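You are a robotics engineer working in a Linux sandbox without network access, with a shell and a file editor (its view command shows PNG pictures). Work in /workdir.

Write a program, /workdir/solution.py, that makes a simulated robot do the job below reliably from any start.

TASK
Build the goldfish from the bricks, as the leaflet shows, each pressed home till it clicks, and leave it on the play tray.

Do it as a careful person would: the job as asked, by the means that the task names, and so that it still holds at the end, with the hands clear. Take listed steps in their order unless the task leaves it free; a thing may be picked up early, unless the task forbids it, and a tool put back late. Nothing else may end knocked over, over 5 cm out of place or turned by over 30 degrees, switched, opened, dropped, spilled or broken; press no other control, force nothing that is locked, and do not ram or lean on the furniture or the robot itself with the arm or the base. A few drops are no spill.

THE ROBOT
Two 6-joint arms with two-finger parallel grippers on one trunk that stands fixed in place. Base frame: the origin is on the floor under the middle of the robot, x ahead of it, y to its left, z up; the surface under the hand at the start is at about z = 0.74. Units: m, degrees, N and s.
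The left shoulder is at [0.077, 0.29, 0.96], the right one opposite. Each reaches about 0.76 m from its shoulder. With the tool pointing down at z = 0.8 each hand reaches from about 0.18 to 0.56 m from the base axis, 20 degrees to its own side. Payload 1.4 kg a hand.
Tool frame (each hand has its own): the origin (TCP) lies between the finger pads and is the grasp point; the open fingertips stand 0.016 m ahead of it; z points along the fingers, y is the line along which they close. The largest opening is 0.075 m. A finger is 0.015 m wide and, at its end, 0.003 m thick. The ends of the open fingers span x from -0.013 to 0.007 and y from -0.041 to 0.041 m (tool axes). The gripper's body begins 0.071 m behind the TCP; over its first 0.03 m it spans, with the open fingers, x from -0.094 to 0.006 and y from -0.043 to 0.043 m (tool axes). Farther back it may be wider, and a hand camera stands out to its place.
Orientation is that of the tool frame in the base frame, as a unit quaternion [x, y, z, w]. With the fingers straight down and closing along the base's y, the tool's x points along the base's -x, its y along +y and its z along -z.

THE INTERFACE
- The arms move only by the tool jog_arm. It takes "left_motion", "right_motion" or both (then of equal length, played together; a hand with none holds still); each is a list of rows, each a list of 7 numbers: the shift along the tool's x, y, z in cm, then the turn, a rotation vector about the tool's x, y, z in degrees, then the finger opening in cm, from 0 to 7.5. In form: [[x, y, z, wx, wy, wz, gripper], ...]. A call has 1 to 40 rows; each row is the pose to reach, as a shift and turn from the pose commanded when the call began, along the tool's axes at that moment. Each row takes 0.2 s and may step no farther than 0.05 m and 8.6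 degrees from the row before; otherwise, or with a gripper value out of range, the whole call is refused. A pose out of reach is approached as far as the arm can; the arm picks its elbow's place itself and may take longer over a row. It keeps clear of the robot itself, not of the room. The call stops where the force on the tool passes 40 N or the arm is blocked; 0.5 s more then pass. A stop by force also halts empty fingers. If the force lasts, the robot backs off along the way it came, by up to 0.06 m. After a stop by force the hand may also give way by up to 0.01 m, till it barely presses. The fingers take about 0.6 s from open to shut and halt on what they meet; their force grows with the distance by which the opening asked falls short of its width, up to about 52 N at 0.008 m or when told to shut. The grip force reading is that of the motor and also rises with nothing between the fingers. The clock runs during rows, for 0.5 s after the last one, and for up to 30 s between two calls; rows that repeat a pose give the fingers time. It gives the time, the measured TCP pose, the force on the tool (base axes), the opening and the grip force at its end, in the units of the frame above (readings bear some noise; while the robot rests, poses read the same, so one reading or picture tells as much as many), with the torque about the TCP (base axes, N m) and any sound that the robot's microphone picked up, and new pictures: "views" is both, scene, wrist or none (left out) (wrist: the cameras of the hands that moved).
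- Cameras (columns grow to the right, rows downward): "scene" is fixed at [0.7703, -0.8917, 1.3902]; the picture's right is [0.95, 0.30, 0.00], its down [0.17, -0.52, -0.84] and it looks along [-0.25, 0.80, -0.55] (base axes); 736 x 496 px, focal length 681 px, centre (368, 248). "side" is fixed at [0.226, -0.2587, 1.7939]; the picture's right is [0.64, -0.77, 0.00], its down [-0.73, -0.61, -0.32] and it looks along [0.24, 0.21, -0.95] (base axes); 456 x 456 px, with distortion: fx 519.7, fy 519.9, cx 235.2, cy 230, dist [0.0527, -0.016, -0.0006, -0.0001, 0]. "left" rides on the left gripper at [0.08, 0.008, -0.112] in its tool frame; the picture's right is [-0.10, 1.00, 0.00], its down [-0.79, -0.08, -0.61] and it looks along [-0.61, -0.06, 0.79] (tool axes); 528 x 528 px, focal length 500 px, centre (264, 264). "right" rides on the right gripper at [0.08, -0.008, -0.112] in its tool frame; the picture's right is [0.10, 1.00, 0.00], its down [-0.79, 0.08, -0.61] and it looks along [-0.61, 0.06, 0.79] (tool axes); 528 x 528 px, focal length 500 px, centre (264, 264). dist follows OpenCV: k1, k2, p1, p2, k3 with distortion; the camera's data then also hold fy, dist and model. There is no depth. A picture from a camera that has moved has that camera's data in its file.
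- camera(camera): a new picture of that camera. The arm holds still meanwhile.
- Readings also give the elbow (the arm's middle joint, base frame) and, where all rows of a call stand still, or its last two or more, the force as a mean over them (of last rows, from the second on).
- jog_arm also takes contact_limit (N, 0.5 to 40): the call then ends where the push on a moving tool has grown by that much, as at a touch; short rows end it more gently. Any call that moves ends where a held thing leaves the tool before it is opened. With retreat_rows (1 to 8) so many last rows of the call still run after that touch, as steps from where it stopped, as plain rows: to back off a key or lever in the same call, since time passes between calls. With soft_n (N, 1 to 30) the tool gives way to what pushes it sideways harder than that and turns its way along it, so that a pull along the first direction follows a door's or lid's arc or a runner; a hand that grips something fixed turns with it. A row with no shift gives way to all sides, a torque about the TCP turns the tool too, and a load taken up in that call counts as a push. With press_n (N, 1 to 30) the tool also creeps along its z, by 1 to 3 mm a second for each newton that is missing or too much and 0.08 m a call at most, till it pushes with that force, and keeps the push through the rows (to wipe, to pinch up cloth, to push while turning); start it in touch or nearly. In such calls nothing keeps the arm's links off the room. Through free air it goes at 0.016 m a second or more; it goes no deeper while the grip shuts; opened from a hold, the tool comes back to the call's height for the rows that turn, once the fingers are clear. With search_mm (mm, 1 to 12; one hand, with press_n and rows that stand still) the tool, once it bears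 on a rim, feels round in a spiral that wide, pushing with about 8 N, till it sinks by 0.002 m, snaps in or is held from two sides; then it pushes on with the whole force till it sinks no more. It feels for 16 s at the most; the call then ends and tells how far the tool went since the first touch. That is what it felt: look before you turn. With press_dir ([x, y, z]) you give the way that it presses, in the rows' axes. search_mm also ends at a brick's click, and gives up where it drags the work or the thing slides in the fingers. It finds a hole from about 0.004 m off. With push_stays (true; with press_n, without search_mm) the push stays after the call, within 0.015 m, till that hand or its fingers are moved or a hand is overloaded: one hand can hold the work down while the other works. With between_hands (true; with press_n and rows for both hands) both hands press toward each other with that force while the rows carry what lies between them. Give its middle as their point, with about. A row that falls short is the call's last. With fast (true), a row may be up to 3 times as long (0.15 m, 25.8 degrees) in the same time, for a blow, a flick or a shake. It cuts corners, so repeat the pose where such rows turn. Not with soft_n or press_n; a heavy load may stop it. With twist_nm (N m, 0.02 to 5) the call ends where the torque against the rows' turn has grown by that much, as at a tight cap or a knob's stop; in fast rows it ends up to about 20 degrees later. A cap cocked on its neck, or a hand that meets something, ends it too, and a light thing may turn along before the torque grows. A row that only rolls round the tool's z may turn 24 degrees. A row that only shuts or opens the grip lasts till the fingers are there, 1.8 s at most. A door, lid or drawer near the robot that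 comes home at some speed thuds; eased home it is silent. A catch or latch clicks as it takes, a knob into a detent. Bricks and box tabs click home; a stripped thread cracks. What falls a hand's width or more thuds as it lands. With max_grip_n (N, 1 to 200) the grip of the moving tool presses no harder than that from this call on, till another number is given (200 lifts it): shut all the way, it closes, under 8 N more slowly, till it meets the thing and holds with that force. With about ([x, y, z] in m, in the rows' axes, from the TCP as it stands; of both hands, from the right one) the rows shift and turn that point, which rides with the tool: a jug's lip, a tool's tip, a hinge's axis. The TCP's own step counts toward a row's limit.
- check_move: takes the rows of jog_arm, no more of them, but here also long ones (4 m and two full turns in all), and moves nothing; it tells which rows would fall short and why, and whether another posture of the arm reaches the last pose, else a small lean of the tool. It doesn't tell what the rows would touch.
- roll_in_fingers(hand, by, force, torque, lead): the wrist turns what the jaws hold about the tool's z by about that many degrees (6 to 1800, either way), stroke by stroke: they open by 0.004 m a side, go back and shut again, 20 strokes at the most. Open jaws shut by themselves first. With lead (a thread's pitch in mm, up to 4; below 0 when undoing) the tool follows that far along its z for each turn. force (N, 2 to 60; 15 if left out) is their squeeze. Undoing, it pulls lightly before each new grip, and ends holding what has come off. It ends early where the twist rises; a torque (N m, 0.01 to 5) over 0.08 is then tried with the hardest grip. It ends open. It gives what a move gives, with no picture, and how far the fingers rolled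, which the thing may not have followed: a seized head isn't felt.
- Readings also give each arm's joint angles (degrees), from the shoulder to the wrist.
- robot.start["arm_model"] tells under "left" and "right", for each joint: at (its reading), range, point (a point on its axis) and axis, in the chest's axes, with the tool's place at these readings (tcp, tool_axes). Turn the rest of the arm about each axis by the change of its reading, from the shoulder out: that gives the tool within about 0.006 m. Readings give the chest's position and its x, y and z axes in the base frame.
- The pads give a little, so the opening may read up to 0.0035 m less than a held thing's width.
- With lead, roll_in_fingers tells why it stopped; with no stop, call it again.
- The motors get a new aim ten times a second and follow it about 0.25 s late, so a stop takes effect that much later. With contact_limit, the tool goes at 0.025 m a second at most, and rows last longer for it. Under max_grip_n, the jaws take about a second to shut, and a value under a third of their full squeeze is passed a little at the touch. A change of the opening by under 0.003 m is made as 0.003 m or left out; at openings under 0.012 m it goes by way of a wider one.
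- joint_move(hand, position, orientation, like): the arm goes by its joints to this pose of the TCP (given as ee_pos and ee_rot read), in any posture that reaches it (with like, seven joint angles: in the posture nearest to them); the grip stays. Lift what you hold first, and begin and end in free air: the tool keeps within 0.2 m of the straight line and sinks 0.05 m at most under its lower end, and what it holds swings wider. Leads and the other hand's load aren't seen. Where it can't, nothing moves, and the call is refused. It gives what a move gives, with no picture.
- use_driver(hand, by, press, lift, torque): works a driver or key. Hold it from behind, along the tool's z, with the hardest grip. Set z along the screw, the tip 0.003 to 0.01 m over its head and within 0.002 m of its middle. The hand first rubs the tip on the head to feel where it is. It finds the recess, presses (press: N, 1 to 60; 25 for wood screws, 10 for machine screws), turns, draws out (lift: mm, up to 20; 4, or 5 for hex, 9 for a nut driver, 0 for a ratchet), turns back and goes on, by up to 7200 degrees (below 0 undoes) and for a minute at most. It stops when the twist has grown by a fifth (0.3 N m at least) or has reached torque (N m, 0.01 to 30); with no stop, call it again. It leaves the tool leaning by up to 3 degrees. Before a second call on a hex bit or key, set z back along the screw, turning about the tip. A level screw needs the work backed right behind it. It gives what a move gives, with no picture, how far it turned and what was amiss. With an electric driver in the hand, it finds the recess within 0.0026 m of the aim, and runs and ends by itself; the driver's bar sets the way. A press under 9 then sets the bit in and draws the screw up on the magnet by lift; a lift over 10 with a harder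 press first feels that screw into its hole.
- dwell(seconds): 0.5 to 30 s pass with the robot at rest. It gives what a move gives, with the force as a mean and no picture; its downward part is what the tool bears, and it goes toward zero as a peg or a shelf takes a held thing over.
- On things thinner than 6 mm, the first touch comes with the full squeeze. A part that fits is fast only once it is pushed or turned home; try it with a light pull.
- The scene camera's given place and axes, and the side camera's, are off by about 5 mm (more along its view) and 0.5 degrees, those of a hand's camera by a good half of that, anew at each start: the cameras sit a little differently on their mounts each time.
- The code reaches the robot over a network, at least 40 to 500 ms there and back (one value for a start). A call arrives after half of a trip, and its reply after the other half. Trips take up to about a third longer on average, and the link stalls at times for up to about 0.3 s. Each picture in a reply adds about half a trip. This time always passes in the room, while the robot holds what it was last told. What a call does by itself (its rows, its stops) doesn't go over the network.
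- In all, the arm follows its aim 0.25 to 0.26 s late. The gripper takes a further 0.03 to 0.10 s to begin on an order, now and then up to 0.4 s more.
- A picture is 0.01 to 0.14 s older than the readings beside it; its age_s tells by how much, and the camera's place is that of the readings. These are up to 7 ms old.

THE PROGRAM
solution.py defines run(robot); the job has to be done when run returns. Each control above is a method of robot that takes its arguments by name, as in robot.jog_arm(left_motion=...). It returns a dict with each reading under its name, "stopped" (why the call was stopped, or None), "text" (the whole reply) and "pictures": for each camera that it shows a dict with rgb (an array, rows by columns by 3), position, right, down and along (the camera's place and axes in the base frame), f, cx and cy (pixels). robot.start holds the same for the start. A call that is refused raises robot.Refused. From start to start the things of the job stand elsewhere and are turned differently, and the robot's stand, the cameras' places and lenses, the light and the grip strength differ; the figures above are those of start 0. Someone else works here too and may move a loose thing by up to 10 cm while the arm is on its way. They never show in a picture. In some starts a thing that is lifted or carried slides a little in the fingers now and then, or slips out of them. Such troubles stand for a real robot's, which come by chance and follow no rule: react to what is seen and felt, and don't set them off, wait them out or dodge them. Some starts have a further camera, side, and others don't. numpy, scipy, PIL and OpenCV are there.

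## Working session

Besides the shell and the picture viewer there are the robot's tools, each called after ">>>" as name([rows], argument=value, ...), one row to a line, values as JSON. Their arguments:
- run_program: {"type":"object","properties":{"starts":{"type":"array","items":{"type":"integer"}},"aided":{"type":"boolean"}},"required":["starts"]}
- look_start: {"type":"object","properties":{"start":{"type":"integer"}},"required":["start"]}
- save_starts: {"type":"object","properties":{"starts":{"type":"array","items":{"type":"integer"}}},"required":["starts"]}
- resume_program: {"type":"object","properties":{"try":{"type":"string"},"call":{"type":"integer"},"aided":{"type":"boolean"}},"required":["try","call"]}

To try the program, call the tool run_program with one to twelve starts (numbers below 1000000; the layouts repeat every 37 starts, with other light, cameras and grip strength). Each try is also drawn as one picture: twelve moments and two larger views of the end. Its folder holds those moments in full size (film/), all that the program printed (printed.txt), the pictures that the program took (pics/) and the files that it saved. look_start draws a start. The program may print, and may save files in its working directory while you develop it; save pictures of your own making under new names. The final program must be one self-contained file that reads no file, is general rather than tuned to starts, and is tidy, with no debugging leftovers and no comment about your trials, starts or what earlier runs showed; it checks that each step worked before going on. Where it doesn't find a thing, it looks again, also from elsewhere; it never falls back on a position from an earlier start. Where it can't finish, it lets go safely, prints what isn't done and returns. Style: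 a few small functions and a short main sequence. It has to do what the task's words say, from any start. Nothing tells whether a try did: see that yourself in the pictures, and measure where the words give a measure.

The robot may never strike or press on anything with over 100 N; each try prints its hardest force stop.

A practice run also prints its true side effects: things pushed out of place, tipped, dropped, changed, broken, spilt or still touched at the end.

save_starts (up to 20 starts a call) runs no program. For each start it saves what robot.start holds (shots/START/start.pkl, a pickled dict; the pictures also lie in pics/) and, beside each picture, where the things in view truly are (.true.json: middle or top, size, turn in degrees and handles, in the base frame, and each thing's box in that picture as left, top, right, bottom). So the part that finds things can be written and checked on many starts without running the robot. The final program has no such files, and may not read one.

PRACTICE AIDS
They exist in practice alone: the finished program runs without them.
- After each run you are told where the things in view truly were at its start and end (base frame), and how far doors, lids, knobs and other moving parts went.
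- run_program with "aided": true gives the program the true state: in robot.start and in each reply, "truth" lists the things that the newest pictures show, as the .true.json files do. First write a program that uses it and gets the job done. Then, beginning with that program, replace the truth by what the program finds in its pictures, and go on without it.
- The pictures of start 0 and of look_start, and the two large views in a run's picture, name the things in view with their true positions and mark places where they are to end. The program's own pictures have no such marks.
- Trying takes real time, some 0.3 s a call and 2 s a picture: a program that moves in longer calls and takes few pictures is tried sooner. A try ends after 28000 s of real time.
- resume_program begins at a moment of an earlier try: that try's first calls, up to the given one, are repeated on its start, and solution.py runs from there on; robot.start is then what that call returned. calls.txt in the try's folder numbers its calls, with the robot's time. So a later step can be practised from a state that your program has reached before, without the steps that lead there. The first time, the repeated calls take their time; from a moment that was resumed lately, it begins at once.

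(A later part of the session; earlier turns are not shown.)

```bash
cd /workdir && cat src/d_plan.py src/e_scene.py
```

```text
# ---------------------------------------------------------------- planning grips

TILTS = (-12, -5, 2, 9, 16, 23, 30, 36, 42)
STEEPEST_FIT, LONGEST_LEVER = 25, 0.009
CAMERA = np.array([0.08, 0, -0.112, 1])
TAIL_ROOT = -0.058  # Along the base plate. Beyond it the tail overhangs, and a hard push would prise it off.


@cache
def hand_points(shut, wide, grow):
    """Points on the gripper's body, its camera and its fingers as they open from `shut` to `wide`."""
    points = []
    for z in np.r_[16:-14:-3, -14:-60:-7] / 1000:
        flare = np.interp(-z, [-0.016, 0.056], [-0.0066, -0.067])
        thick = np.interp(-z, [-0.016, 0.0114, 0.03, 0.056], [0.0026, 0.0075, 0.0147, 0.03])
        points += [(x, side * y, z) for x in np.linspace(flare - grow, 0.006 + grow, 5)
                   for y in np.linspace(shut / 2 - 0.001, wide / 2 + thick + grow, 3) for side in (1, -1)]
    body = np.mgrid[-0.1:0.014:7j, -0.06:0.06:7j, -0.1:-0.058:2j]
    camera = np.mgrid[0.066:0.112:4j, -0.028:0.028:4j, -0.144:-0.1:4j]
    wrist = np.mgrid[-0.12:0.03:2j, -0.075:0.075:2j, -0.18:0:1j]
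    return np.vstack([points, *(grid.reshape(3, -1).T for grid in (body, camera, wrist))])


def clear_of(parts, points, grow=0.0):
    return not any(shape.touches(apply(inv(pose), points), grow) for shape, pose in parts)


def hidden_share(things, shape, pose, cameras):
    """For each camera position, how much of a brick the things hide."""
    spots = apply(pose, shape.middle + shape.extent * list(product((-0.7, 0.7), (-0.7, 0.7), [0.3])))
    return np.mean([np.any([other.hides(apply(inv(place), cameras), apply(inv(place), spot), 0.002)
                            for other, place in things], axis=0) for spot in spots], axis=0)


def blindness(scene, brick, pose, tools):
    """For each tool pose, the cost of not seeing all of the brick from there."""
    cameras = (tools @ CAMERA)[..., :3].reshape(-1, 3)
    return 12 * hidden_share(scene.things(brick), brick.shape, pose, cameras).reshape(tools.shape[:-2]) ** 2


class Grip:
    """A way to hold something: the tool's pose in the thing's axes, and how awkward that is."""

    def __init__(self, yaw, tilt, tip, width, cost, play=0.007, above=0.0):
        self.yaw, self.tilt, self.width, self.wide = yaw, tilt, width, min(width + 2 * play, WIDEST)
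        self.tip = np.array(tip) + 0.006 * abs(np.sin(np.radians(tilt))) * UP
        self.pose = frame(pointing(yaw, tilt), self.tip) @ flat(0, 0, -FINGERTIP)
        self.approach, self.by_stud, self.midway = raised(self.pose, above), above < 0, not above and tip[2] > PLATE
        self.cost = cost + min((tilt - 6) ** 2 / 400, abs(tilt - 6) / 10)

    def wear(self, options):
        """Makes this grip and those like it dearer, so that a fresh try tends to go another way."""
        for grip in [self] + [option for option in options if option.yaw == self.yaw]:
            grip.cost += 0.35


@cache
def grips(shape):
    """The ways to take an upright brick by its sides; an eye may be taken by its stud, too."""
    found = []
    for yaw in range(0, 360, 30 if shape.form == 'round' else 90):
        length, width = 2 * shape.extent[:2][::-1 if yaw % 180 else 1]
        by_lip = shape.form == 'slope' and yaw % 180
        heights = {0.0012: 0} if shape.height == PLATE or by_lip else {0.007: 0, 0.011: 0.3}
        shifts = (0, -0.008, 0.008) if length > 0.04 else (0, -0.002, 0.002) if length < 0.02 else (0,)
        for tilt, height, shift in product(TILTS, heights, shifts):
            tip = turn('z', yaw) @ (shift, 0, height)
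            found.append(Grip(yaw, tilt, tip, width, heights[height] + 0.4 * (width > 0.04) + 2 * bool(by_lip)))
        if shape is EYE:
            found += [Grip(yaw, tilt, (0, 0, shape.height + 0.0002), 2 * STUD_RADIUS, 1.5 + abs(tilt) / 10, 0.009, -0.0035)
                      for tilt in TILTS if abs(tilt) < 20]
    return found


@cache
def odd_grips(shape):
    """The ways to take a brick by its sides from any direction, at need only by one end."""
    found = []
    for yaw, tilt in product(range(0, 360, 15 if shape.form == 'round' else 90), range(-172, 180, 8)):
        length, width = 2 * shape.extent[:2][::-1 if yaw % 180 else 1]
        height = PLATE if shape.form == 'slope' and yaw % 180 else shape.height
        way = pointing(yaw, tilt)[:, 2]
        inside = min(length / norm(way[:2]), height / abs(way[2])) / 2
        tips = [((0.012 - inside) * way, 0), ((0.006 - inside) * way, 1.5)] \
            + [((0.005 - length / 2) * unit(way * (1, 1, 0)), 3)] * (shape.form != 'round')
        found += [Grip(yaw, tilt, tip + (height / 2 - 0.006 * norm(way[:2])) * UP, width, cost, 0.005)
                  for tip, cost in tips]
    return found


class Step:
    """One brick of the leaflet: the studs that take it, the ways off its neighbours and the grips that fit there."""

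    def __init__(self, shape, place, earlier):
        self.shape, self.place, self.balks = shape, place, 0
        self.near = [(other, inv(place) @ pose) for other, pose in alone(BASE) + earlier]
        studs = np.vstack([apply(pose, np.insert(other.studs, 2, other.height, 1)) for other, pose in self.near])
        self.studs = studs[(np.abs(studs) < (*shape.extent[:2], 0.001)).all(1)]
        overhang = max(TAIL_ROOT - apply(place, self.studs.mean(0))[0], 0)
        self.centre = self.studs.mean(0) + overhang * place[0, :3]
        top = (*self.centre[:2].clip(shape.studs.min(0), shape.studs.max(0)), shape.height + STUD_HEIGHT + 0.001)
        self.pressing_spots = apply(place, np.array([top] + [(shape.extent[0], 0, PLATE + 0.009)] * bool(overhang)))
        flanks = shape.edges[:, :3] * (1, 1, 0) + PLATE / 2 * UP
        ways = np.array([(1, 0, 0), (-1, 0, 0), (0, 1, 0), (0, -1, 0)])
        level = [(other, pose) for other, pose in self.near if abs(pose[2, 3]) < 0.001]
        self.ways = ways[[not clear_of(level, flanks - 0.002 * way) for way in ways]]
        self.grips = [grip for grip in grips(shape) if grip.tilt < STEEPEST_FIT
                      and self.lever(grip) < LONGEST_LEVER and self.allows(grip, 0.001)]
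        self.tools = np.array([grip.pose for grip in self.grips])
        self.drawbacks = np.array([60 * self.lever(grip) + self.tightness(grip) for grip in self.grips])

    def costs(self):
        return self.drawbacks + [grip.cost for grip in self.grips]

    def lever(self, grip):
        return norm((grip.tip - self.centre)[:2])

    def tightness(self, grip):
        return sum(cost for margin, cost in ((0.002, 2), (0.003, 0.7)) if grip.midway and not self.allows(grip, margin))

    def allows(self, grip, margin):
        """A grip midway up a brick needs its margin downward as well."""
        return self.suits(raised(grip.pose, -margin * grip.midway), grip.width, margin)

    def suits(self, tool, width, margin=0.0):
        """Whether the hand, at this pose in the brick's axes, keeps off what is built already."""
        return clear_of(self.near, apply(tool, hand_points(width, width + 0.004, margin)))


def strain(arm, tools):
    """How awkward it is for an arm to work at each tool pose and a little above it; infinite if it can't."""
    tools = arm.as_read(tools)
    spare = np.minimum(leeway(arm.hand, tools), leeway(arm.hand, raised(tools, 0.025)) + 0.3)
    return np.interp(spare, [0.45, 1, 1.6], [7, 1, 0], left=np.inf)


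def cheapest(costs):
    """The indices of the finite costs, the lowest first."""
    order = np.argsort(costs, axis=None)[:np.isfinite(costs).sum()]
    return zip(*np.unravel_index(order, np.shape(costs)))


def seat_costs(arm, step, base):
    """By grip, the cost of fitting a brick. Into a corner it has to be drawn along the plane of the arm."""
    seat = base @ step.place
    slants = step.ways @ seat[:3, :3].T @ arm.swing(seat)[:, 0]
    crosswise = min(slants.max(initial=0), -slants.min(initial=0))
    askew = inverse(arm.hand, seat @ step.tools)[:, 4]
    return strain(arm, seat @ step.tools) + step.costs() + 15 * crosswise + (askew / 20) ** 2


def direct_costs(scene, step, pose):
    """By arm, spin and grip: the cost of taking a brick from `pose` to its seat without changing the grip."""
    sources = spins(step.shape, pose)[:, None] @ step.tools
    seats = np.array([seat_costs(arm, step, scene.base) for arm in scene.arms])
    seats[seats > seats.min() + max(3.5, 2.5 * step.balks)] = np.inf
    fussy = 6 * np.array([grip.by_stud for grip in step.grips])  # These close best across the plane of the arm.
    return np.array([strain(arm, sources) + seat + fussy * np.abs(sources[..., :3, 1] @ arm.swing(pose)[:, 0])
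                     for arm, seat in zip(scene.arms, seats)])


def direct_route(scene, step, brick, pose):
    """Arm, grip and source pose for fitting the brick in one go if it lay at `pose`, or None."""
    blind = blindness(scene, brick, pose, spins(step.shape, pose)[:, None] @ step.tools)
    for hand, spin, number in cheapest(direct_costs(scene, step, pose) + np.where(blind < 5, blind, np.inf)):
        grip, source = step.grips[number], spins(step.shape, pose)[spin]
        if scene.room_for(grip, source, brick) and scene.room_for(grip, scene.base @ step.place, brick, model=False):
            return scene.arms[hand], grip, source
    return None


def ferry_route(scene, brick, options, target):
    """Arm, grip and source pose for moving a loose brick to the target, or None."""
    tools, costs = np.array([grip.pose for grip in options]), np.array([grip.cost for grip in options])
    sources = spins(brick.shape, brick.pose)
    costs = costs + blindness(scene, brick, brick.pose, sources[:, None] @ tools)
    costs = [strain(arm, sources[:, None] @ tools) + strain(arm, target @ tools) + costs for arm in scene.arms]
    for hand, spin, number in cheapest(np.array(costs)):
        if scene.room_for(options[number], sources[spin], brick) and scene.room_for(options[number], target, brick):
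            return scene.arms[hand], options[number], sources[spin]
    return None


def detour(scene, step, brick):
    """A route to a free spot from which the brick can be fitted in one go, and the pose for it there, if any."""
    stops, cramped = scene.free_places(brick, yaw_of(scene.base) + np.arange(0, brick.shape.period, 30))
    options = [grip for grip in grips(brick.shape) if norm(grip.tip[:2]) < 0.001 and not grip.by_stud]
    tools, costs = np.array([grip.pose for grip in options]), np.array([grip.cost for grip in options])
    sources = spins(brick.shape, brick.pose)[:, None] @ tools
    blind = blindness(scene, brick, brick.pose, sources)
    fetch = [(strain(arm, sources) + blind).min(0) + costs for arm in scene.arms]
    totals = [min((cost + strain(arm, stop @ tools)).min() for arm, cost in zip(scene.arms, fetch))
              + direct_costs(scene, step, stop).min() + norm((stop - brick.pose)[:2, 3]) for stop in stops]
    for number, in cheapest(totals + cramped):
        route = ferry_route(scene, brick, options, stops[number])
        if route and direct_route(scene, step, brick, stops[number]):
            return route, stops[number]
    return None, None


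def rescue_route(scene, brick):
    """Arm, grip and source pose for picking up a brick that lies awkwardly, from near its top if possible, or None."""
    options = odd_grips(brick.shape)
    tools, costs = brick.pose @ np.array([grip.pose for grip in options]), np.array([grip.cost for grip in options])
    steep = tools[:, 2, 2] < -np.cos(np.radians(max(TILTS) + 3))
    costs += np.where(steep, blindness(scene, brick, brick.pose, tools), np.inf)
    for hand, number in cheapest(np.array([strain(arm, tools) + costs for arm in scene.arms])):
        if scene.room_for(options[number], brick.pose, brick):
            return scene.arms[hand], options[number], brick.pose
    return None


def parking_place(scene, arm):
    """A free pose on the tray at which the arm can set its brick down, as upright as its grip allows."""
    load, tool, here = arm.load, inv(arm.load.pose), arm.tool()[:3, 3]
    tilt = np.degrees(np.arctan2(-tool[2, 0], -tool[2, 2]))
    lean = frame(tool[:3, :3] @ turn('y', tilt - np.clip(tilt, -36, max(TILTS))) @ tool[:3, :3].T)
    lean = flat(*-apply(lean, load.shape.middle)[:2], -apply(lean, load.shape.edges[:, :3])[:, 2].min()) @ lean
    stops, cramped = scene.free_places(load, range(0, 360, 15))
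    far = 4 * norm(stops[:, :3, 3] - here, axis=1) + 12 * norm(stops[:, :3, 3] - ROOT[arm.hand], axis=1)
    stops = stops @ lean
    for number, in cheapest(strain(arm, stops @ tool) + far + cramped):
        points = apply(stops[number] @ tool, hand_points(arm.width(), arm.width() + 0.014, 0.002))
        if scene.clear(points + 0.004 * UP):
            return stops[number]
    raise Trouble(f"there is no room to set the {load.shape.name} down")


def tamping_route(scene, spot):
    """Arm and grip for pressing with the fingertips on a spot of the model, or None if it is covered."""
    options = [Grip(yaw, tilt, spot, 0.0, 0, 0.0023, 0.005) for yaw in range(0, 360, 30) for tilt in TILTS[1:6]]
    tools, costs = np.array([grip.pose for grip in options]), np.array([grip.cost for grip in options])
    for hand, number in cheapest(np.array([strain(arm, scene.base @ tools) + costs
                                           + 3 * norm((arm.tool() - scene.base)[:3, 3]) for arm in scene.arms])):
        if scene.room_for(options[number], scene.base):
            return scene.arms[hand], options[number]
    return None


@cache
def plate_grips():
    """The ways to take the base plate by a short run of its studs."""
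    found = []
    for yaw, tilt, (x, y) in product(range(0, 360, 90), TILTS[1:7], BASE.studs):
        if (np.abs((x, y)) + np.abs(turn('z', yaw)[:2, 1]) * PITCH < BASE.extent[:2]).all():
            tip = np.array([x, y, PLATE + 0.0004]) + turn('z', yaw) @ (0.004 * np.clip(tilt / 20, -1, 1), 0, 0)
            found.append(Grip(yaw, tilt, tip, 2 * (PITCH + STUD_RADIUS), 15 * np.hypot(x, y) + abs(tilt) / 15, 0.002))
    return found


def plate_route(scene, target):
    """Arm and grip for sliding the base plate to the target, or None."""
    tools, costs = np.array([grip.pose for grip in plate_grips()]), np.array([grip.cost for grip in plate_grips()])
    bricks = [(shape, pose) for shape, pose in scene.things() if shape is not BASE]
    for hand, number in cheapest(np.array([strain(arm, scene.base @ tools) + strain(arm, target @ tools) + costs
                                           for arm in scene.arms])):
        grip = plate_grips()[number]
        if clear_of(bricks, apply(scene.base @ grip.pose, hand_points(grip.width, grip.wide, 0.004))) \
                and scene.room_for(grip, target, model=False):
            return scene.arms[hand], grip
    return None


def workload(scene, steps):
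    """A function that tells how much work the steps would be with the base plate at a given pose."""
    lying = [[brick.pose for brick in scene.loose if brick.shape is step.shape] for step in steps]
    fetch = [[np.min([strain(arm, spins(step.shape, pose)[:, None] @ step.tools).min(0) for pose in poses]
                     + [np.full(len(step.grips), 2.5)], axis=0) + step.costs() for step, poses in zip(steps, lying)]
             for arm in scene.arms]
    tools = np.vstack([step.place @ step.tools for step in steps])
    firsts = np.cumsum([0] + [len(step.grips) for step in steps[:-1]])

    def work(base):
        costs = np.minimum(*(np.hstack(cost) + strain(arm, base @ tools) for arm, cost in zip(scene.arms, fetch)))
        return np.minimum.reduceat(costs, firsts).clip(None, 40).sum()
    return work


# ---------------------------------------------------------------- what is where

EASEL_LEAN = np.tan(np.radians(27))


class Scene:
    """The arms, the tray, the base plate with what is built on it, and the loose bricks."""

    def __init__(self, arms, tray, base):
        self.arms, self.tray, self.base = arms, tray, base
        self.built, self.loose, self.merit = alone(BASE), [], 0.6

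    def merge(self, seen, wanted):
        """Keeps, of the known and the newly seen bricks, the surest ones that the wanted shapes allow."""
        bricks, self.loose = sorted(self.loose + seen, key=lambda brick: -brick.score), []
        for brick in bricks:
            middle = apply(brick.pose, brick.shape.middle)
            if sum(known.shape is brick.shape for known in self.loose) < wanted.count(brick.shape) \
                    and self.within_reach(middle) and clear_of(self.things(), middle[None], 0.002):
                self.loose.append(brick)

    def within_reach(self, point):
        along, beyond, height = apply(inv(self.tray), point)
        return abs(along) < TRAY_HALF[0] + 0.12 and -TRAY_HALF[1] - 0.15 < beyond < TRAY_HALF[1] + 0.01 and height > -0.008

    def things(self, without=None, model=True):
        return [(brick.shape, brick.pose) for brick in self.loose if brick is not without] \
            + [(shape, self.base @ place) for shape, place in self.built if model]

    def clear(self, points, without=None, model=True, grow=0.0):
        """Whether the points keep off the table, the bricks and the leaflet that leans behind the tray."""
        _, beyond, height = apply(inv(self.tray), points).T
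        return height.min() > -0.006 and (beyond - height * EASEL_LEAN).max() < TRAY_HALF[1] + 0.012 \
            and clear_of(self.things(without, model), points, grow)

    def room_for(self, grip, pose, without=None, model=True):
        return self.clear(apply(pose @ grip.pose, hand_points(grip.width, grip.wide, 0.002)), without, model)

    def on_tray(self, points, margin):
        return (np.abs(apply(inv(self.tray), points)[:, :2]) < TRAY_HALF - margin).all()

    def free_places(self, brick, yaws):
        """Poses on the tray where the brick could lie, turned any way, and a cost for those that are cramped."""
        radius, things = norm(brick.shape.extent[:2]), self.things(brick)
        ends = TRAY_HALF - radius - 0.022
        spots = apply(self.tray, np.mgrid[-1:1:25j, -1:1:9j, 0:1].reshape(3, -1).T * (*ends, 0))
        disc = np.vstack([circle(0, 0, 0.003, share * radius + 0.008, 16)[:, :3] for share in (0, 0.5, 1)])
        spots = [spot for spot in spots if clear_of(things, spot + disc, 0.003)]
        poses = np.reshape([flat(*spot[:2], TRAY_TOP, yaw) for spot in spots for yaw in yaws], (-1, 4, 4))
        return poses, np.repeat([not clear_of(things, spot + disc, 0.013) for spot in spots], len(yaws))

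    def plate_places(self, needed):
        """Poses to which the base plate can slide straight over the tray, with the model off the needed points."""
        rim = BASE.edges[BASE.edges[:, 2] == 0][::4, :3] + 0.003 * UP
        loose = self.things(model=False)
        for along, across, yaw in product(np.arange(-9, 10) * 0.02, np.arange(-12, 13) * 0.012, range(-30, 31, 10)):
            shift = self.tray[:3, :2] @ (along, across)
            way = [flat(*self.base[:3, 3] + share * shift, yaw_of(self.base) + share * yaw)
                   for share in (1, 0.75, 0.5, 0.25)[:3 + (norm(shift) > 0.12)]]
            if self.on_tray(apply(way[0], BASE.corners), 0.018) \
                    and clear_of(self.built, apply(inv(way[0]), needed), 0.012) \
                    and clear_of(loose, np.vstack([apply(pose, rim) for pose in way]), 0.016):
                yield way[0]
```

```bash
cd /workdir && cat src/f_job.py src/g_handle.py
```

```text
# ---------------------------------------------------------------- moving about and looking around

SURE = 0.42


class Job:
    """The robot's two arms, of which one works at a time, and what they know of the table."""

    def __init__(self, robot):
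        self.robot, self.arms = robot, [Arm(robot, hand) for hand in HANDS]
        self.steps = [Step(*part, LEAFLET[:number]) for number, part in enumerate(LEAFLET)]
        self.scene, self.arm, self.chance = None, self.arms[0], np.random.default_rng(0)
        self.ready, self.excused, self.spot = False, 0, np.zeros(3)

    def done(self):
        return self.steps[:len(self.scene.built) - 1 if self.scene else 0]

    def left_to_do(self):
        return self.steps[len(self.done()):]

    def wanted(self):
        return [step.shape for step in self.left_to_do()]

    def unclicked(self):
        """How many of the bricks that are built in weren't heard to click, or have popped loose since."""
        return len(self.done()) - sum(arm.clicks for arm in self.arms)

    def next_step(self):
        """The leaflet leaves the order of the eyes free, so the one that is easier to fit last goes last."""
        number, earlier = len(self.done()), self.scene.built[1:]
        if self.wanted()[:2] == [EYE, EYE]:
            pairs = [(Step(*a, earlier), Step(*b, earlier + [a])) for a, b in permutations(LEAFLET[number:number + 2])]
            self.steps[number:number + 2] = min(pairs, key=lambda pair: min(
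                seat_costs(arm, pair[1], self.scene.base).min() for arm in self.arms))
        return self.steps[number]

    def use(self, arm):
        if arm is not self.arm:
            travel(self.scene, self.arm, resting(self.arm.hand), look=False)
        self.arm = arm
        return arm

    def overview(self):
        return View(self.robot.camera(camera='scene')['pictures']['scene'])


def resting(hand, aside=50):
    bearing = aside if hand == 'left' else -aside
    return frame(pointing(bearing, 0), ROOT[hand] + turn('z', bearing) @ (0.23, 0, 0))


def travel(scene, arm, goal, opening=None, look=True):
    """Takes the hand up, across and down to the goal, no higher than what stands in the way demands."""
    if arm.adrift:
        arm.reset()
    start, points = arm.tool(), hand_points(0.0, WIDEST, 0.0)
    if arm.load:
        points = np.vstack([points, apply(arm.load.pose, arm.load.shape.edges[::3, :3])])
    for level in np.arange(min(start[2, 3], goal[2, 3]), 1.0, 0.012).tolist() + [1.0]:
        way = [arm.joints_for(raised(pose, max(level - pose[2, 3], 0))) for pose in (start, goal)]
        if all(scene.clear(apply(arm.tool(joints), points), grow=0.011) for joints in between(arm.hand, *way, 0.014)):
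            break
    path = [joints for joints, pose in zip(way, (start, goal)) if level > pose[2, 3] + 0.002]
    arm.glide(path + [arm.joints_for(goal)], opening, look)
    short = untwist(inv(forward(arm.hand, arm.command)) @ arm.reading())
    if norm(short[:3]) > 0.025 or norm(short[3:]) > 0.1:
        arm.adrift = True
        raise Trouble(f"the {arm.hand} arm didn't get where it was sent")


@cache
def lookouts(hand):
    """Tool poses well above the bricks from which the hand's camera sees the table."""
    grid = product(range(-60, 61, 12), (0.16, 0.22, 0.28, 0.34, 0.4, 0.46), (-0.065, -0.015), range(-60, 61, 30),
                   (-15, 0, 15, 30))
    poses = np.array([frame(pointing(bearing + aside, tilt), ROOT[hand] + turn('z', bearing) @ (out, 0, height))
                      for bearing, out, height, aside, tilt in grid])
    return poses[(leeway(hand, poses) > 0.8) & (inverse(hand, poses)[:, 1] > -10)]


def overlook(job, points, weights, arms):
    """The view from a lookout, seldom the same, that shows much of the weighted points; also how well it shows each."""
    options = []
    for arm in arms:
        poses = lookouts(arm.hand)
        blank, into = View(job.robot.start['pictures'][arm.hand]), inv(poses @ arm.mount)
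        blank.cover_hand(arm.mount, arm.width() if arm.load else WIDEST)
        local = points @ into[:, :3, :3].transpose(0, 2, 1) + into[:, None, :3, 3]
        window = cv2.distanceTransform(blank.free, cv2.DIST_L2, 3)
        margin = sample(window, blank.pixels(local)) * local[..., 2] / blank.focal
        shown = np.interp(margin, [0.006, 0.028], [0, 1]) * np.interp(norm(local, axis=2), [0.34, 0.56], [1, 0])
        worth = shown @ weights * job.chance.uniform(0.85, 1, len(poses)) * (1 if arm is job.arm else 0.7)
        best = next(number for number in np.argsort(-worth)
                    if job.scene.clear(apply(raised(poses[number], -0.03), hand_points(0.0, WIDEST, 0.0))))
        options.append((worth[best], arm, poses[best], shown[best]))
    _, arm, pose, shown = max(options, key=lambda option: option[0])
    travel(job.scene, job.use(arm), pose, None if arm.load else WIDEST)
    return arm.view(), shown


def locate_model(job, arm):
    """Finds the base plate with this arm's camera, helped by the fixed one, and levels the arm on it."""
    scene = job.scene
    for _ in range(5):
        studs = apply(scene.base, np.insert(BASE.studs, 2, PLATE, 1))
        view, _ = overlook(job, studs, np.ones(len(studs)), [arm])
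        pose, merit = find_model(view, scene.tray, scene.built, scene.base, arm.carried())
        if merit > SURE and lean_of(pose) < 10:
            unmoved = not job.ready and abs(yaw_of(inv(scene.base) @ pose)) < 7
            scene.base = arm.level(pose, yaw_of(scene.base) if unmoved else None)
            return scene.base
        view = job.overview()
        pose, merit = find_model(view, scene.tray, scene.built, scene.base)
        scene.base = view.grounded(pose) if merit > 0.25 else scene.base
    raise Trouble("the base plate isn't to be seen")


def missing(job, least):
    """The shapes of which too few loose bricks are known with at least this score."""
    sure = [brick.shape for brick in job.scene.loose if brick.score > least]
    return [shape for shape in dict.fromkeys(job.wanted()) if sure.count(shape) < job.wanted().count(shape)]


def note_bricks(job, view):
    """Adds the loose bricks that a picture shows upright on the table to what is known."""
    scene, masks = job.scene, colour_masks(view, job.scene.tray)
    for shape, place in scene.built[1:]:
        masks[shape.colour] &= 1 - silhouette(view, apply(scene.base @ place, shape.edges[:, :3]), 10)
    seen = [Brick(brick.shape, on_table(brick.pose), brick.score) for colour, mask in masks.items()
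            for brick in detect(view, mask, [shape for shape in dict.fromkeys(job.wanted()) if shape.colour == colour])]
    scene.merge([brick for brick in seen if clear_of([(BASE, scene.base)], brick.pose[None, :3, 3], 0.004)], job.wanted())


def note_strays(job, view):
    """Looks in a picture for missing bricks that may have fallen over or onto something."""
    scene, masks = job.scene, colour_masks(view, job.scene.tray)
    base, merit = fit_model(view, masks, scene.built, scene.base)
    things = [(shape, (base if merit > SURE else scene.base) @ place) for shape, place in scene.built] \
        + [(brick.shape, fit(view, alone(brick.shape), brick.pose, HELD, reach=20)[0])
           for brick in scene.loose if brick.score > 0.7]
    scene.merge([brick for shape in missing(job, 0.7) for brick in detect_stray(view, masks[shape.colour], shape, things)],
                job.wanted())


def survey(job, near=()):
    """Looks over the tray and around it until all bricks are found; for strays, first near the given points."""
    grid = np.mgrid[-0.42:0.42:29j, -0.27:0.12:14j, 0:1].reshape(3, -1).T
    points, weights = apply(job.scene.tray, grid), np.where((np.abs(grid[:, :2]) < TRAY_HALF).all(1), 1, 0.04)
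    if near:
        weights = np.sqrt(weights) * sum(np.exp(-norm((points - spot)[:, :2], axis=1) / 0.05) for spot in near)
    for count in range(14):
        view, shown = overlook(job, points, weights, job.arms)
        weights *= 1 - 0.85 * shown
        note_bricks(job, view)
        if near and missing(job, 0.7):
            note_strays(job, view)
        if not missing(job, 0.7 - 0.012 * count):
            return


def find_work(job):
    """The tray and the base plate as the fixed camera shows them; if it doesn't, the arms turn out of its way."""
    view = View(job.robot.start['pictures']['scene'])
    for aside, least in ((50, 1), (100, 1), (25, 0.9), (75, 0.8), (50, 0.7)):
        tray, clear = find_tray(view)
        base, merit = find_model(view, tray, alone(BASE), tray)
        if min(clear / 0.48, merit / 0.28) > least:
            return tray, view.grounded(base)
        for arm in job.arms:
            arm.glide([arm.joints_for(resting(arm.hand, aside))])
        view = job.overview()
    raise Trouble("the tray with the base plate isn't to be seen")


def prepare(job):
    """Finds the cameras' places on the hands, the tray and the base plate, and makes both arms agree on that."""
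    for arm in job.arms:
        first = calibrate(View(job.robot.start['pictures'][arm.hand]), Arm(job.robot, arm.hand).reading(), WIDEST)
        arm.reset()
        arm.glide([arm.joints_for(resting(arm.hand))], WIDEST, look=True)
        second = calibrate(View(arm.reply['pictures'][arm.hand]), arm.reading(), arm.width())
        arm.mount = max(first, second, key=merit_of)[0]
    scene = job.scene = Scene(job.arms, *find_work(job))
    fixed, left, right = [scene.base[:3, 3]] + [locate_model(job, arm)[:3, 3] for arm in job.arms]
    apart, shift = ((gap if norm(gap) < 0.04 else 0 * gap) for gap in (right - left, left - fixed))
    job.arms[0].offset += apart / 2
    job.arms[1].offset -= apart / 2
    scene.base, scene.tray = frame(pos=-apart / 2) @ scene.base, frame(pos=shift + apart / 2) @ scene.tray
    job.ready = True


# ---------------------------------------------------------------- taking and putting down

def see_brick(scene, view, brick, pose, wide):
    """Where a loose brick lies that is expected near a pose, in plain view or partly behind other things."""
    shape, masks, things = brick.shape, colour_masks(view, scene.tray), scene.things(brick)
    search = dict(reach=55, yaws=(-8, -4, 0, 4, 8), depths=(0.96, 1, 1.04)) if wide else dict(reach=20)
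    around = [(other, frame(pos=(pose - brick.pose)[:3, 3]) @ place) for other, place in things]
    for others in ([], around):
        seen, merit = fit(view, alone(shape), pose, [0.01, 0.01, 0.005, 0.03, 0.03, 0.15], others, **search)
        least = 0.36 if likeness(view, masks, alone(shape), seen, others) > 0 else 1 if others else SURE
        if merit > least and clear_of(things, apply(seen, shape.middle[None])):
            return seen
    if not wide and hidden_share(around, shape, pose, view.pose[None, :3, 3]) > 0.4:
        return pose
    raise Trouble(f"the {shape.name} isn't where it was")


def see_load(arm, view, others=()):
    """Measures how the held brick sits in the fingers; it may have slid or turned there."""
    load, parts = arm.load, alone(arm.load.shape)
    pose, merit = fit(view, parts, arm.tool() @ load.pose, HELD, others, reach=12)
    if merit < 0.85 * load.score:
        guesses = [arm.tool() @ frame(turn('y', angle)) @ load.pose for angle in range(-24, 25, 8)]
        pose, merit = max([(pose, merit)] + [fit(view, parts, guess, LOOSE, others, 35, depths=(0.96, 1, 1.04))
                                             for guess in guesses], key=merit_of)
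    if merit < 0.3 or arm.width() < 0.004:
        raise Trouble(f"the {load.shape.name} isn't seen in the fingers")
    load.pose, load.score = inv(arm.tool()) @ pose, merit
    return pose


def follow_load(arm, view, others):
    """Like `see_load`; but the distance from the camera, which is hard to see, changes only as far as a slide shows."""
    load, pose = arm.load, arm.tool() @ arm.load.pose
    sight = frame(view.pose[:3, :3], apply(pose, load.shape.height * UP))
    seen, merit = fit(view, [(load.shape, inv(sight) @ pose)], sight, ACROSS_SIGHT, others, reach=8)
    if merit < 0.88 * load.score or norm((seen - sight)[:3, 3]) > 0.0005:
        seen, ray = see_load(arm, view, others) @ inv(pose) @ sight, unit((sight - view.pose)[:3, 3])
        moved = (seen - sight)[:3, 3]
        limit = 2 * norm(np.cross(moved, ray))
        seen[:3, 3] += ray * (np.clip(moved @ ray, -limit, limit) - moved @ ray)
    load.pose, load.score = inv(arm.tool()) @ seen @ inv(sight) @ pose, max(load.score * 0.97, (merit + load.score) / 2)
    return arm.tool() @ load.pose


def see_model(scene, view, others=(), guesses=()):
    """Where the base plate is: near one of the guesses, near its last pose, or anywhere else in the picture."""
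    pose, merit, masks = None, 0.0, colour_masks(view, scene.tray)
    for guess in [*guesses, scene.base]:
        pose, merit = max((pose, merit), fit_model(view, masks, scene.built, guess, others), key=merit_of)
        if merit > 0.9 * scene.merit:
            break
    else:
        found, better = find_model(view, scene.tray, scene.built, [*guesses, scene.base][0], others)
        pose, merit = (found, better) if better > 1.1 * merit else (pose, merit)
    if merit < SURE and (merit < 0.34 or likeness(view, masks, scene.built, pose, others, fuss=5) <= 0):
        raise Trouble("the base plate isn't where it was")
    scene.merit = merit
    return pose


def straddle(scene, arm, grip, pose, see, good=lambda tool: True):
    """Brings the open fingers round a thing, again if they don't stand well; returns its pose."""
    travel(scene, arm, raised(pose @ grip.approach, 0.04), grip.wide)
    pose, bias = see(arm.view(), pose, True), np.zeros(3)
    for attempt in range(6):
        goal = frame(pos=bias) @ squared(pose) @ grip.approach
        arm.move(*[raised(arm.tool(), 0.025)] * (attempt > 0), raised(goal, 0.022), goal, look=True)
        pose = see(arm.view(), pose, False)
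        miss = (pose @ grip.approach - arm.tool())[:3, 3]
        slack = 0.0015 + 0.0004 * attempt
        if norm(miss[:2]) < 2 * slack and -slack < miss[2] < 0.004 and (good(inv(pose) @ arm.tool()) or attempt > 3):
            return pose
        bias = np.clip(bias + 0.6 * miss, -0.004, 0.004)
    raise Trouble("the fingers didn't get round the brick")


def feel_for_stud(arm):
    """Centres an eye between the fingers, raises them till they can close over its body, and rests them on that."""
    start = arm.tool()
    for rise in (0.008, 0.014):
        if arm.grip(0.013) < 0.0138:
            break
        arm.grip(0.022)
        arm.move(raised(start, rise))
    out, _, up = arm.axes() @ (start - arm.tool())[:3, 3]
    arm.opening = 0.013
    arm.bear(apply(arm.tool(), FINGERTIP * UP), (out, up - 0.002), (0, -1.5))


def take(job, brick, route, good=lambda tool: True):
    """Picks a loose brick up. `good` tells whether a tool pose, in the brick's axes, will do."""
    scene, (arm, grip, source) = job.scene, route
    grip.wear(grips(brick.shape))
    try:
        brick.pose = straddle(scene, job.use(arm), grip, source,
                              lambda view, pose, wide: see_brick(scene, view, brick, pose, wide), good)
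    finally:
        scene.loose.remove(brick)
    if grip.by_stud:
        feel_for_stud(arm)
    if not -0.004 < arm.grip(0) - grip.width < 0.002:
        raise Trouble(f"the {brick.shape.name} wasn't gripped squarely")
    load = arm.load = Brick(brick.shape, inv(grip.pose) if grip.by_stud else inv(arm.tool()) @ brick.pose, 0.55)
    arm.glide([arm.joints_for(raised(arm.tool(), 0.03))], look=True)
    see_load(arm, arm.view())
    if grip.by_stud:
        ray = (load.pose - arm.mount)[:3, 3]
        load.pose[:3, 3] -= ray * ((grip.pose @ load.pose)[2, 3] + 0.0004) / (grip.pose[2, :3] @ ray)
    return arm


def let_go(scene, arm):
    """Opens the fingers as far as there is room and lifts the hand clear."""
    width, tool = arm.width(), arm.tool()
    near = [(shape, pose) for shape, pose in scene.things() if shape is not BASE]
    room = [gap for gap in (0.014, 0.009)
            if clear_of(near, apply(tool, hand_points(width + 0.005, width + gap, 0.0)))]
    arm.load = None
    arm.grip(width + max(room + [0.005]))
    arm.move(raised(arm.tool(), 0.035), look=True)


def put_down(scene, arm, pose):
    """Sets the held brick down on the tray at this pose."""
    travel(scene, arm, raised(pose @ inv(arm.load.pose), 0.03))
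    with suppress(Trouble):
        see_load(arm, arm.view())
    arm.move(raised(pose @ inv(arm.load.pose), -0.004))
    brick = Brick(*arm.carried()[0])
    let_go(scene, arm)
    leant = lean_of(brick.pose) > 5
    brick.pose = on_table(see_brick(scene, arm.view(), brick, on_table(brick.pose) if leant else brick.pose, leant))
    scene.loose.append(brick)
    return brick


def reach_model(job, arm, grip):
    """Brings the fingers to a place on the base plate or on what is built."""
    scene = job.scene
    scene.base = straddle(scene, job.use(arm), grip, scene.base, lambda view, pose, _: see_model(scene, view, (), [pose]))


def shift_plate(job, needed=np.empty((0, 3))):
    """Slides the base plate over the tray, off the needed points, or if the arms can work on it much better elsewhere."""
    scene, work = job.scene, workload(job.scene, job.left_to_do())
    turns = 2 if len(scene.built) == 1 else 1
    scene.base = min(spins(BASE, scene.base)[:turns], key=work)
    now = np.inf if len(needed) else work(scene.base)
    places = sorted(((min(map(work, spins(BASE, pose)[:turns])) + 60 * norm((pose - scene.base)[:2, 3]), pose)
                     for pose in scene.plate_places(needed)), key=lambda place: place[0])
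    for cost, target in places[:30]:
        route = cost < now - 4 - len(job.done()) / 2 and plate_route(scene, target)
        if route:
            break
    else:
        return
    arm, grip = route
    grip.wear(plate_grips())
    reach_model(job, arm, grip)
    arm.grip(0)
    held = inv(arm.tool()) @ scene.base
    way = [flat(*(scene.base + share * (target - scene.base))[:3, 3],
                yaw_of(scene.base) + share * wrap(yaw_of(target) - yaw_of(scene.base))) for share in (0, 0.5, 1)]
    arm.move(*[raised(pose, 0.004) @ inv(held) for pose in way], raised(target, -0.003) @ inv(held))
    scene.base = arm.tool() @ held
    arm.grip(arm.width() + 0.005)
    arm.move(raised(arm.tool(), 0.035), look=True)
    scene.base = min(spins(BASE, see_model(scene, arm.view()))[:turns], key=work)


def make_room(job, brick):
    """Moves away what keeps the hand from a brick; returns a route for picking that up, or None."""
    scene, route = job.scene, rescue_route(Scene(job.arms, job.scene.tray, np.eye(4)), brick)
    if not route:
        return None
    needed = apply(brick.pose @ route[1].pose, hand_points(route[1].width, route[1].wide, 0.002))
    for other in list(scene.loose):
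        route = other is not brick and not clear_of([(other.shape, other.pose)], needed) and rescue_route(scene, other)
        if route:
            arm = take(job, other, route)
            put_down(scene, arm, parking_place(scene, arm))
    if not clear_of(scene.built, apply(inv(scene.base), needed)):
        shift_plate(job, needed)
    return rescue_route(scene, brick)
```

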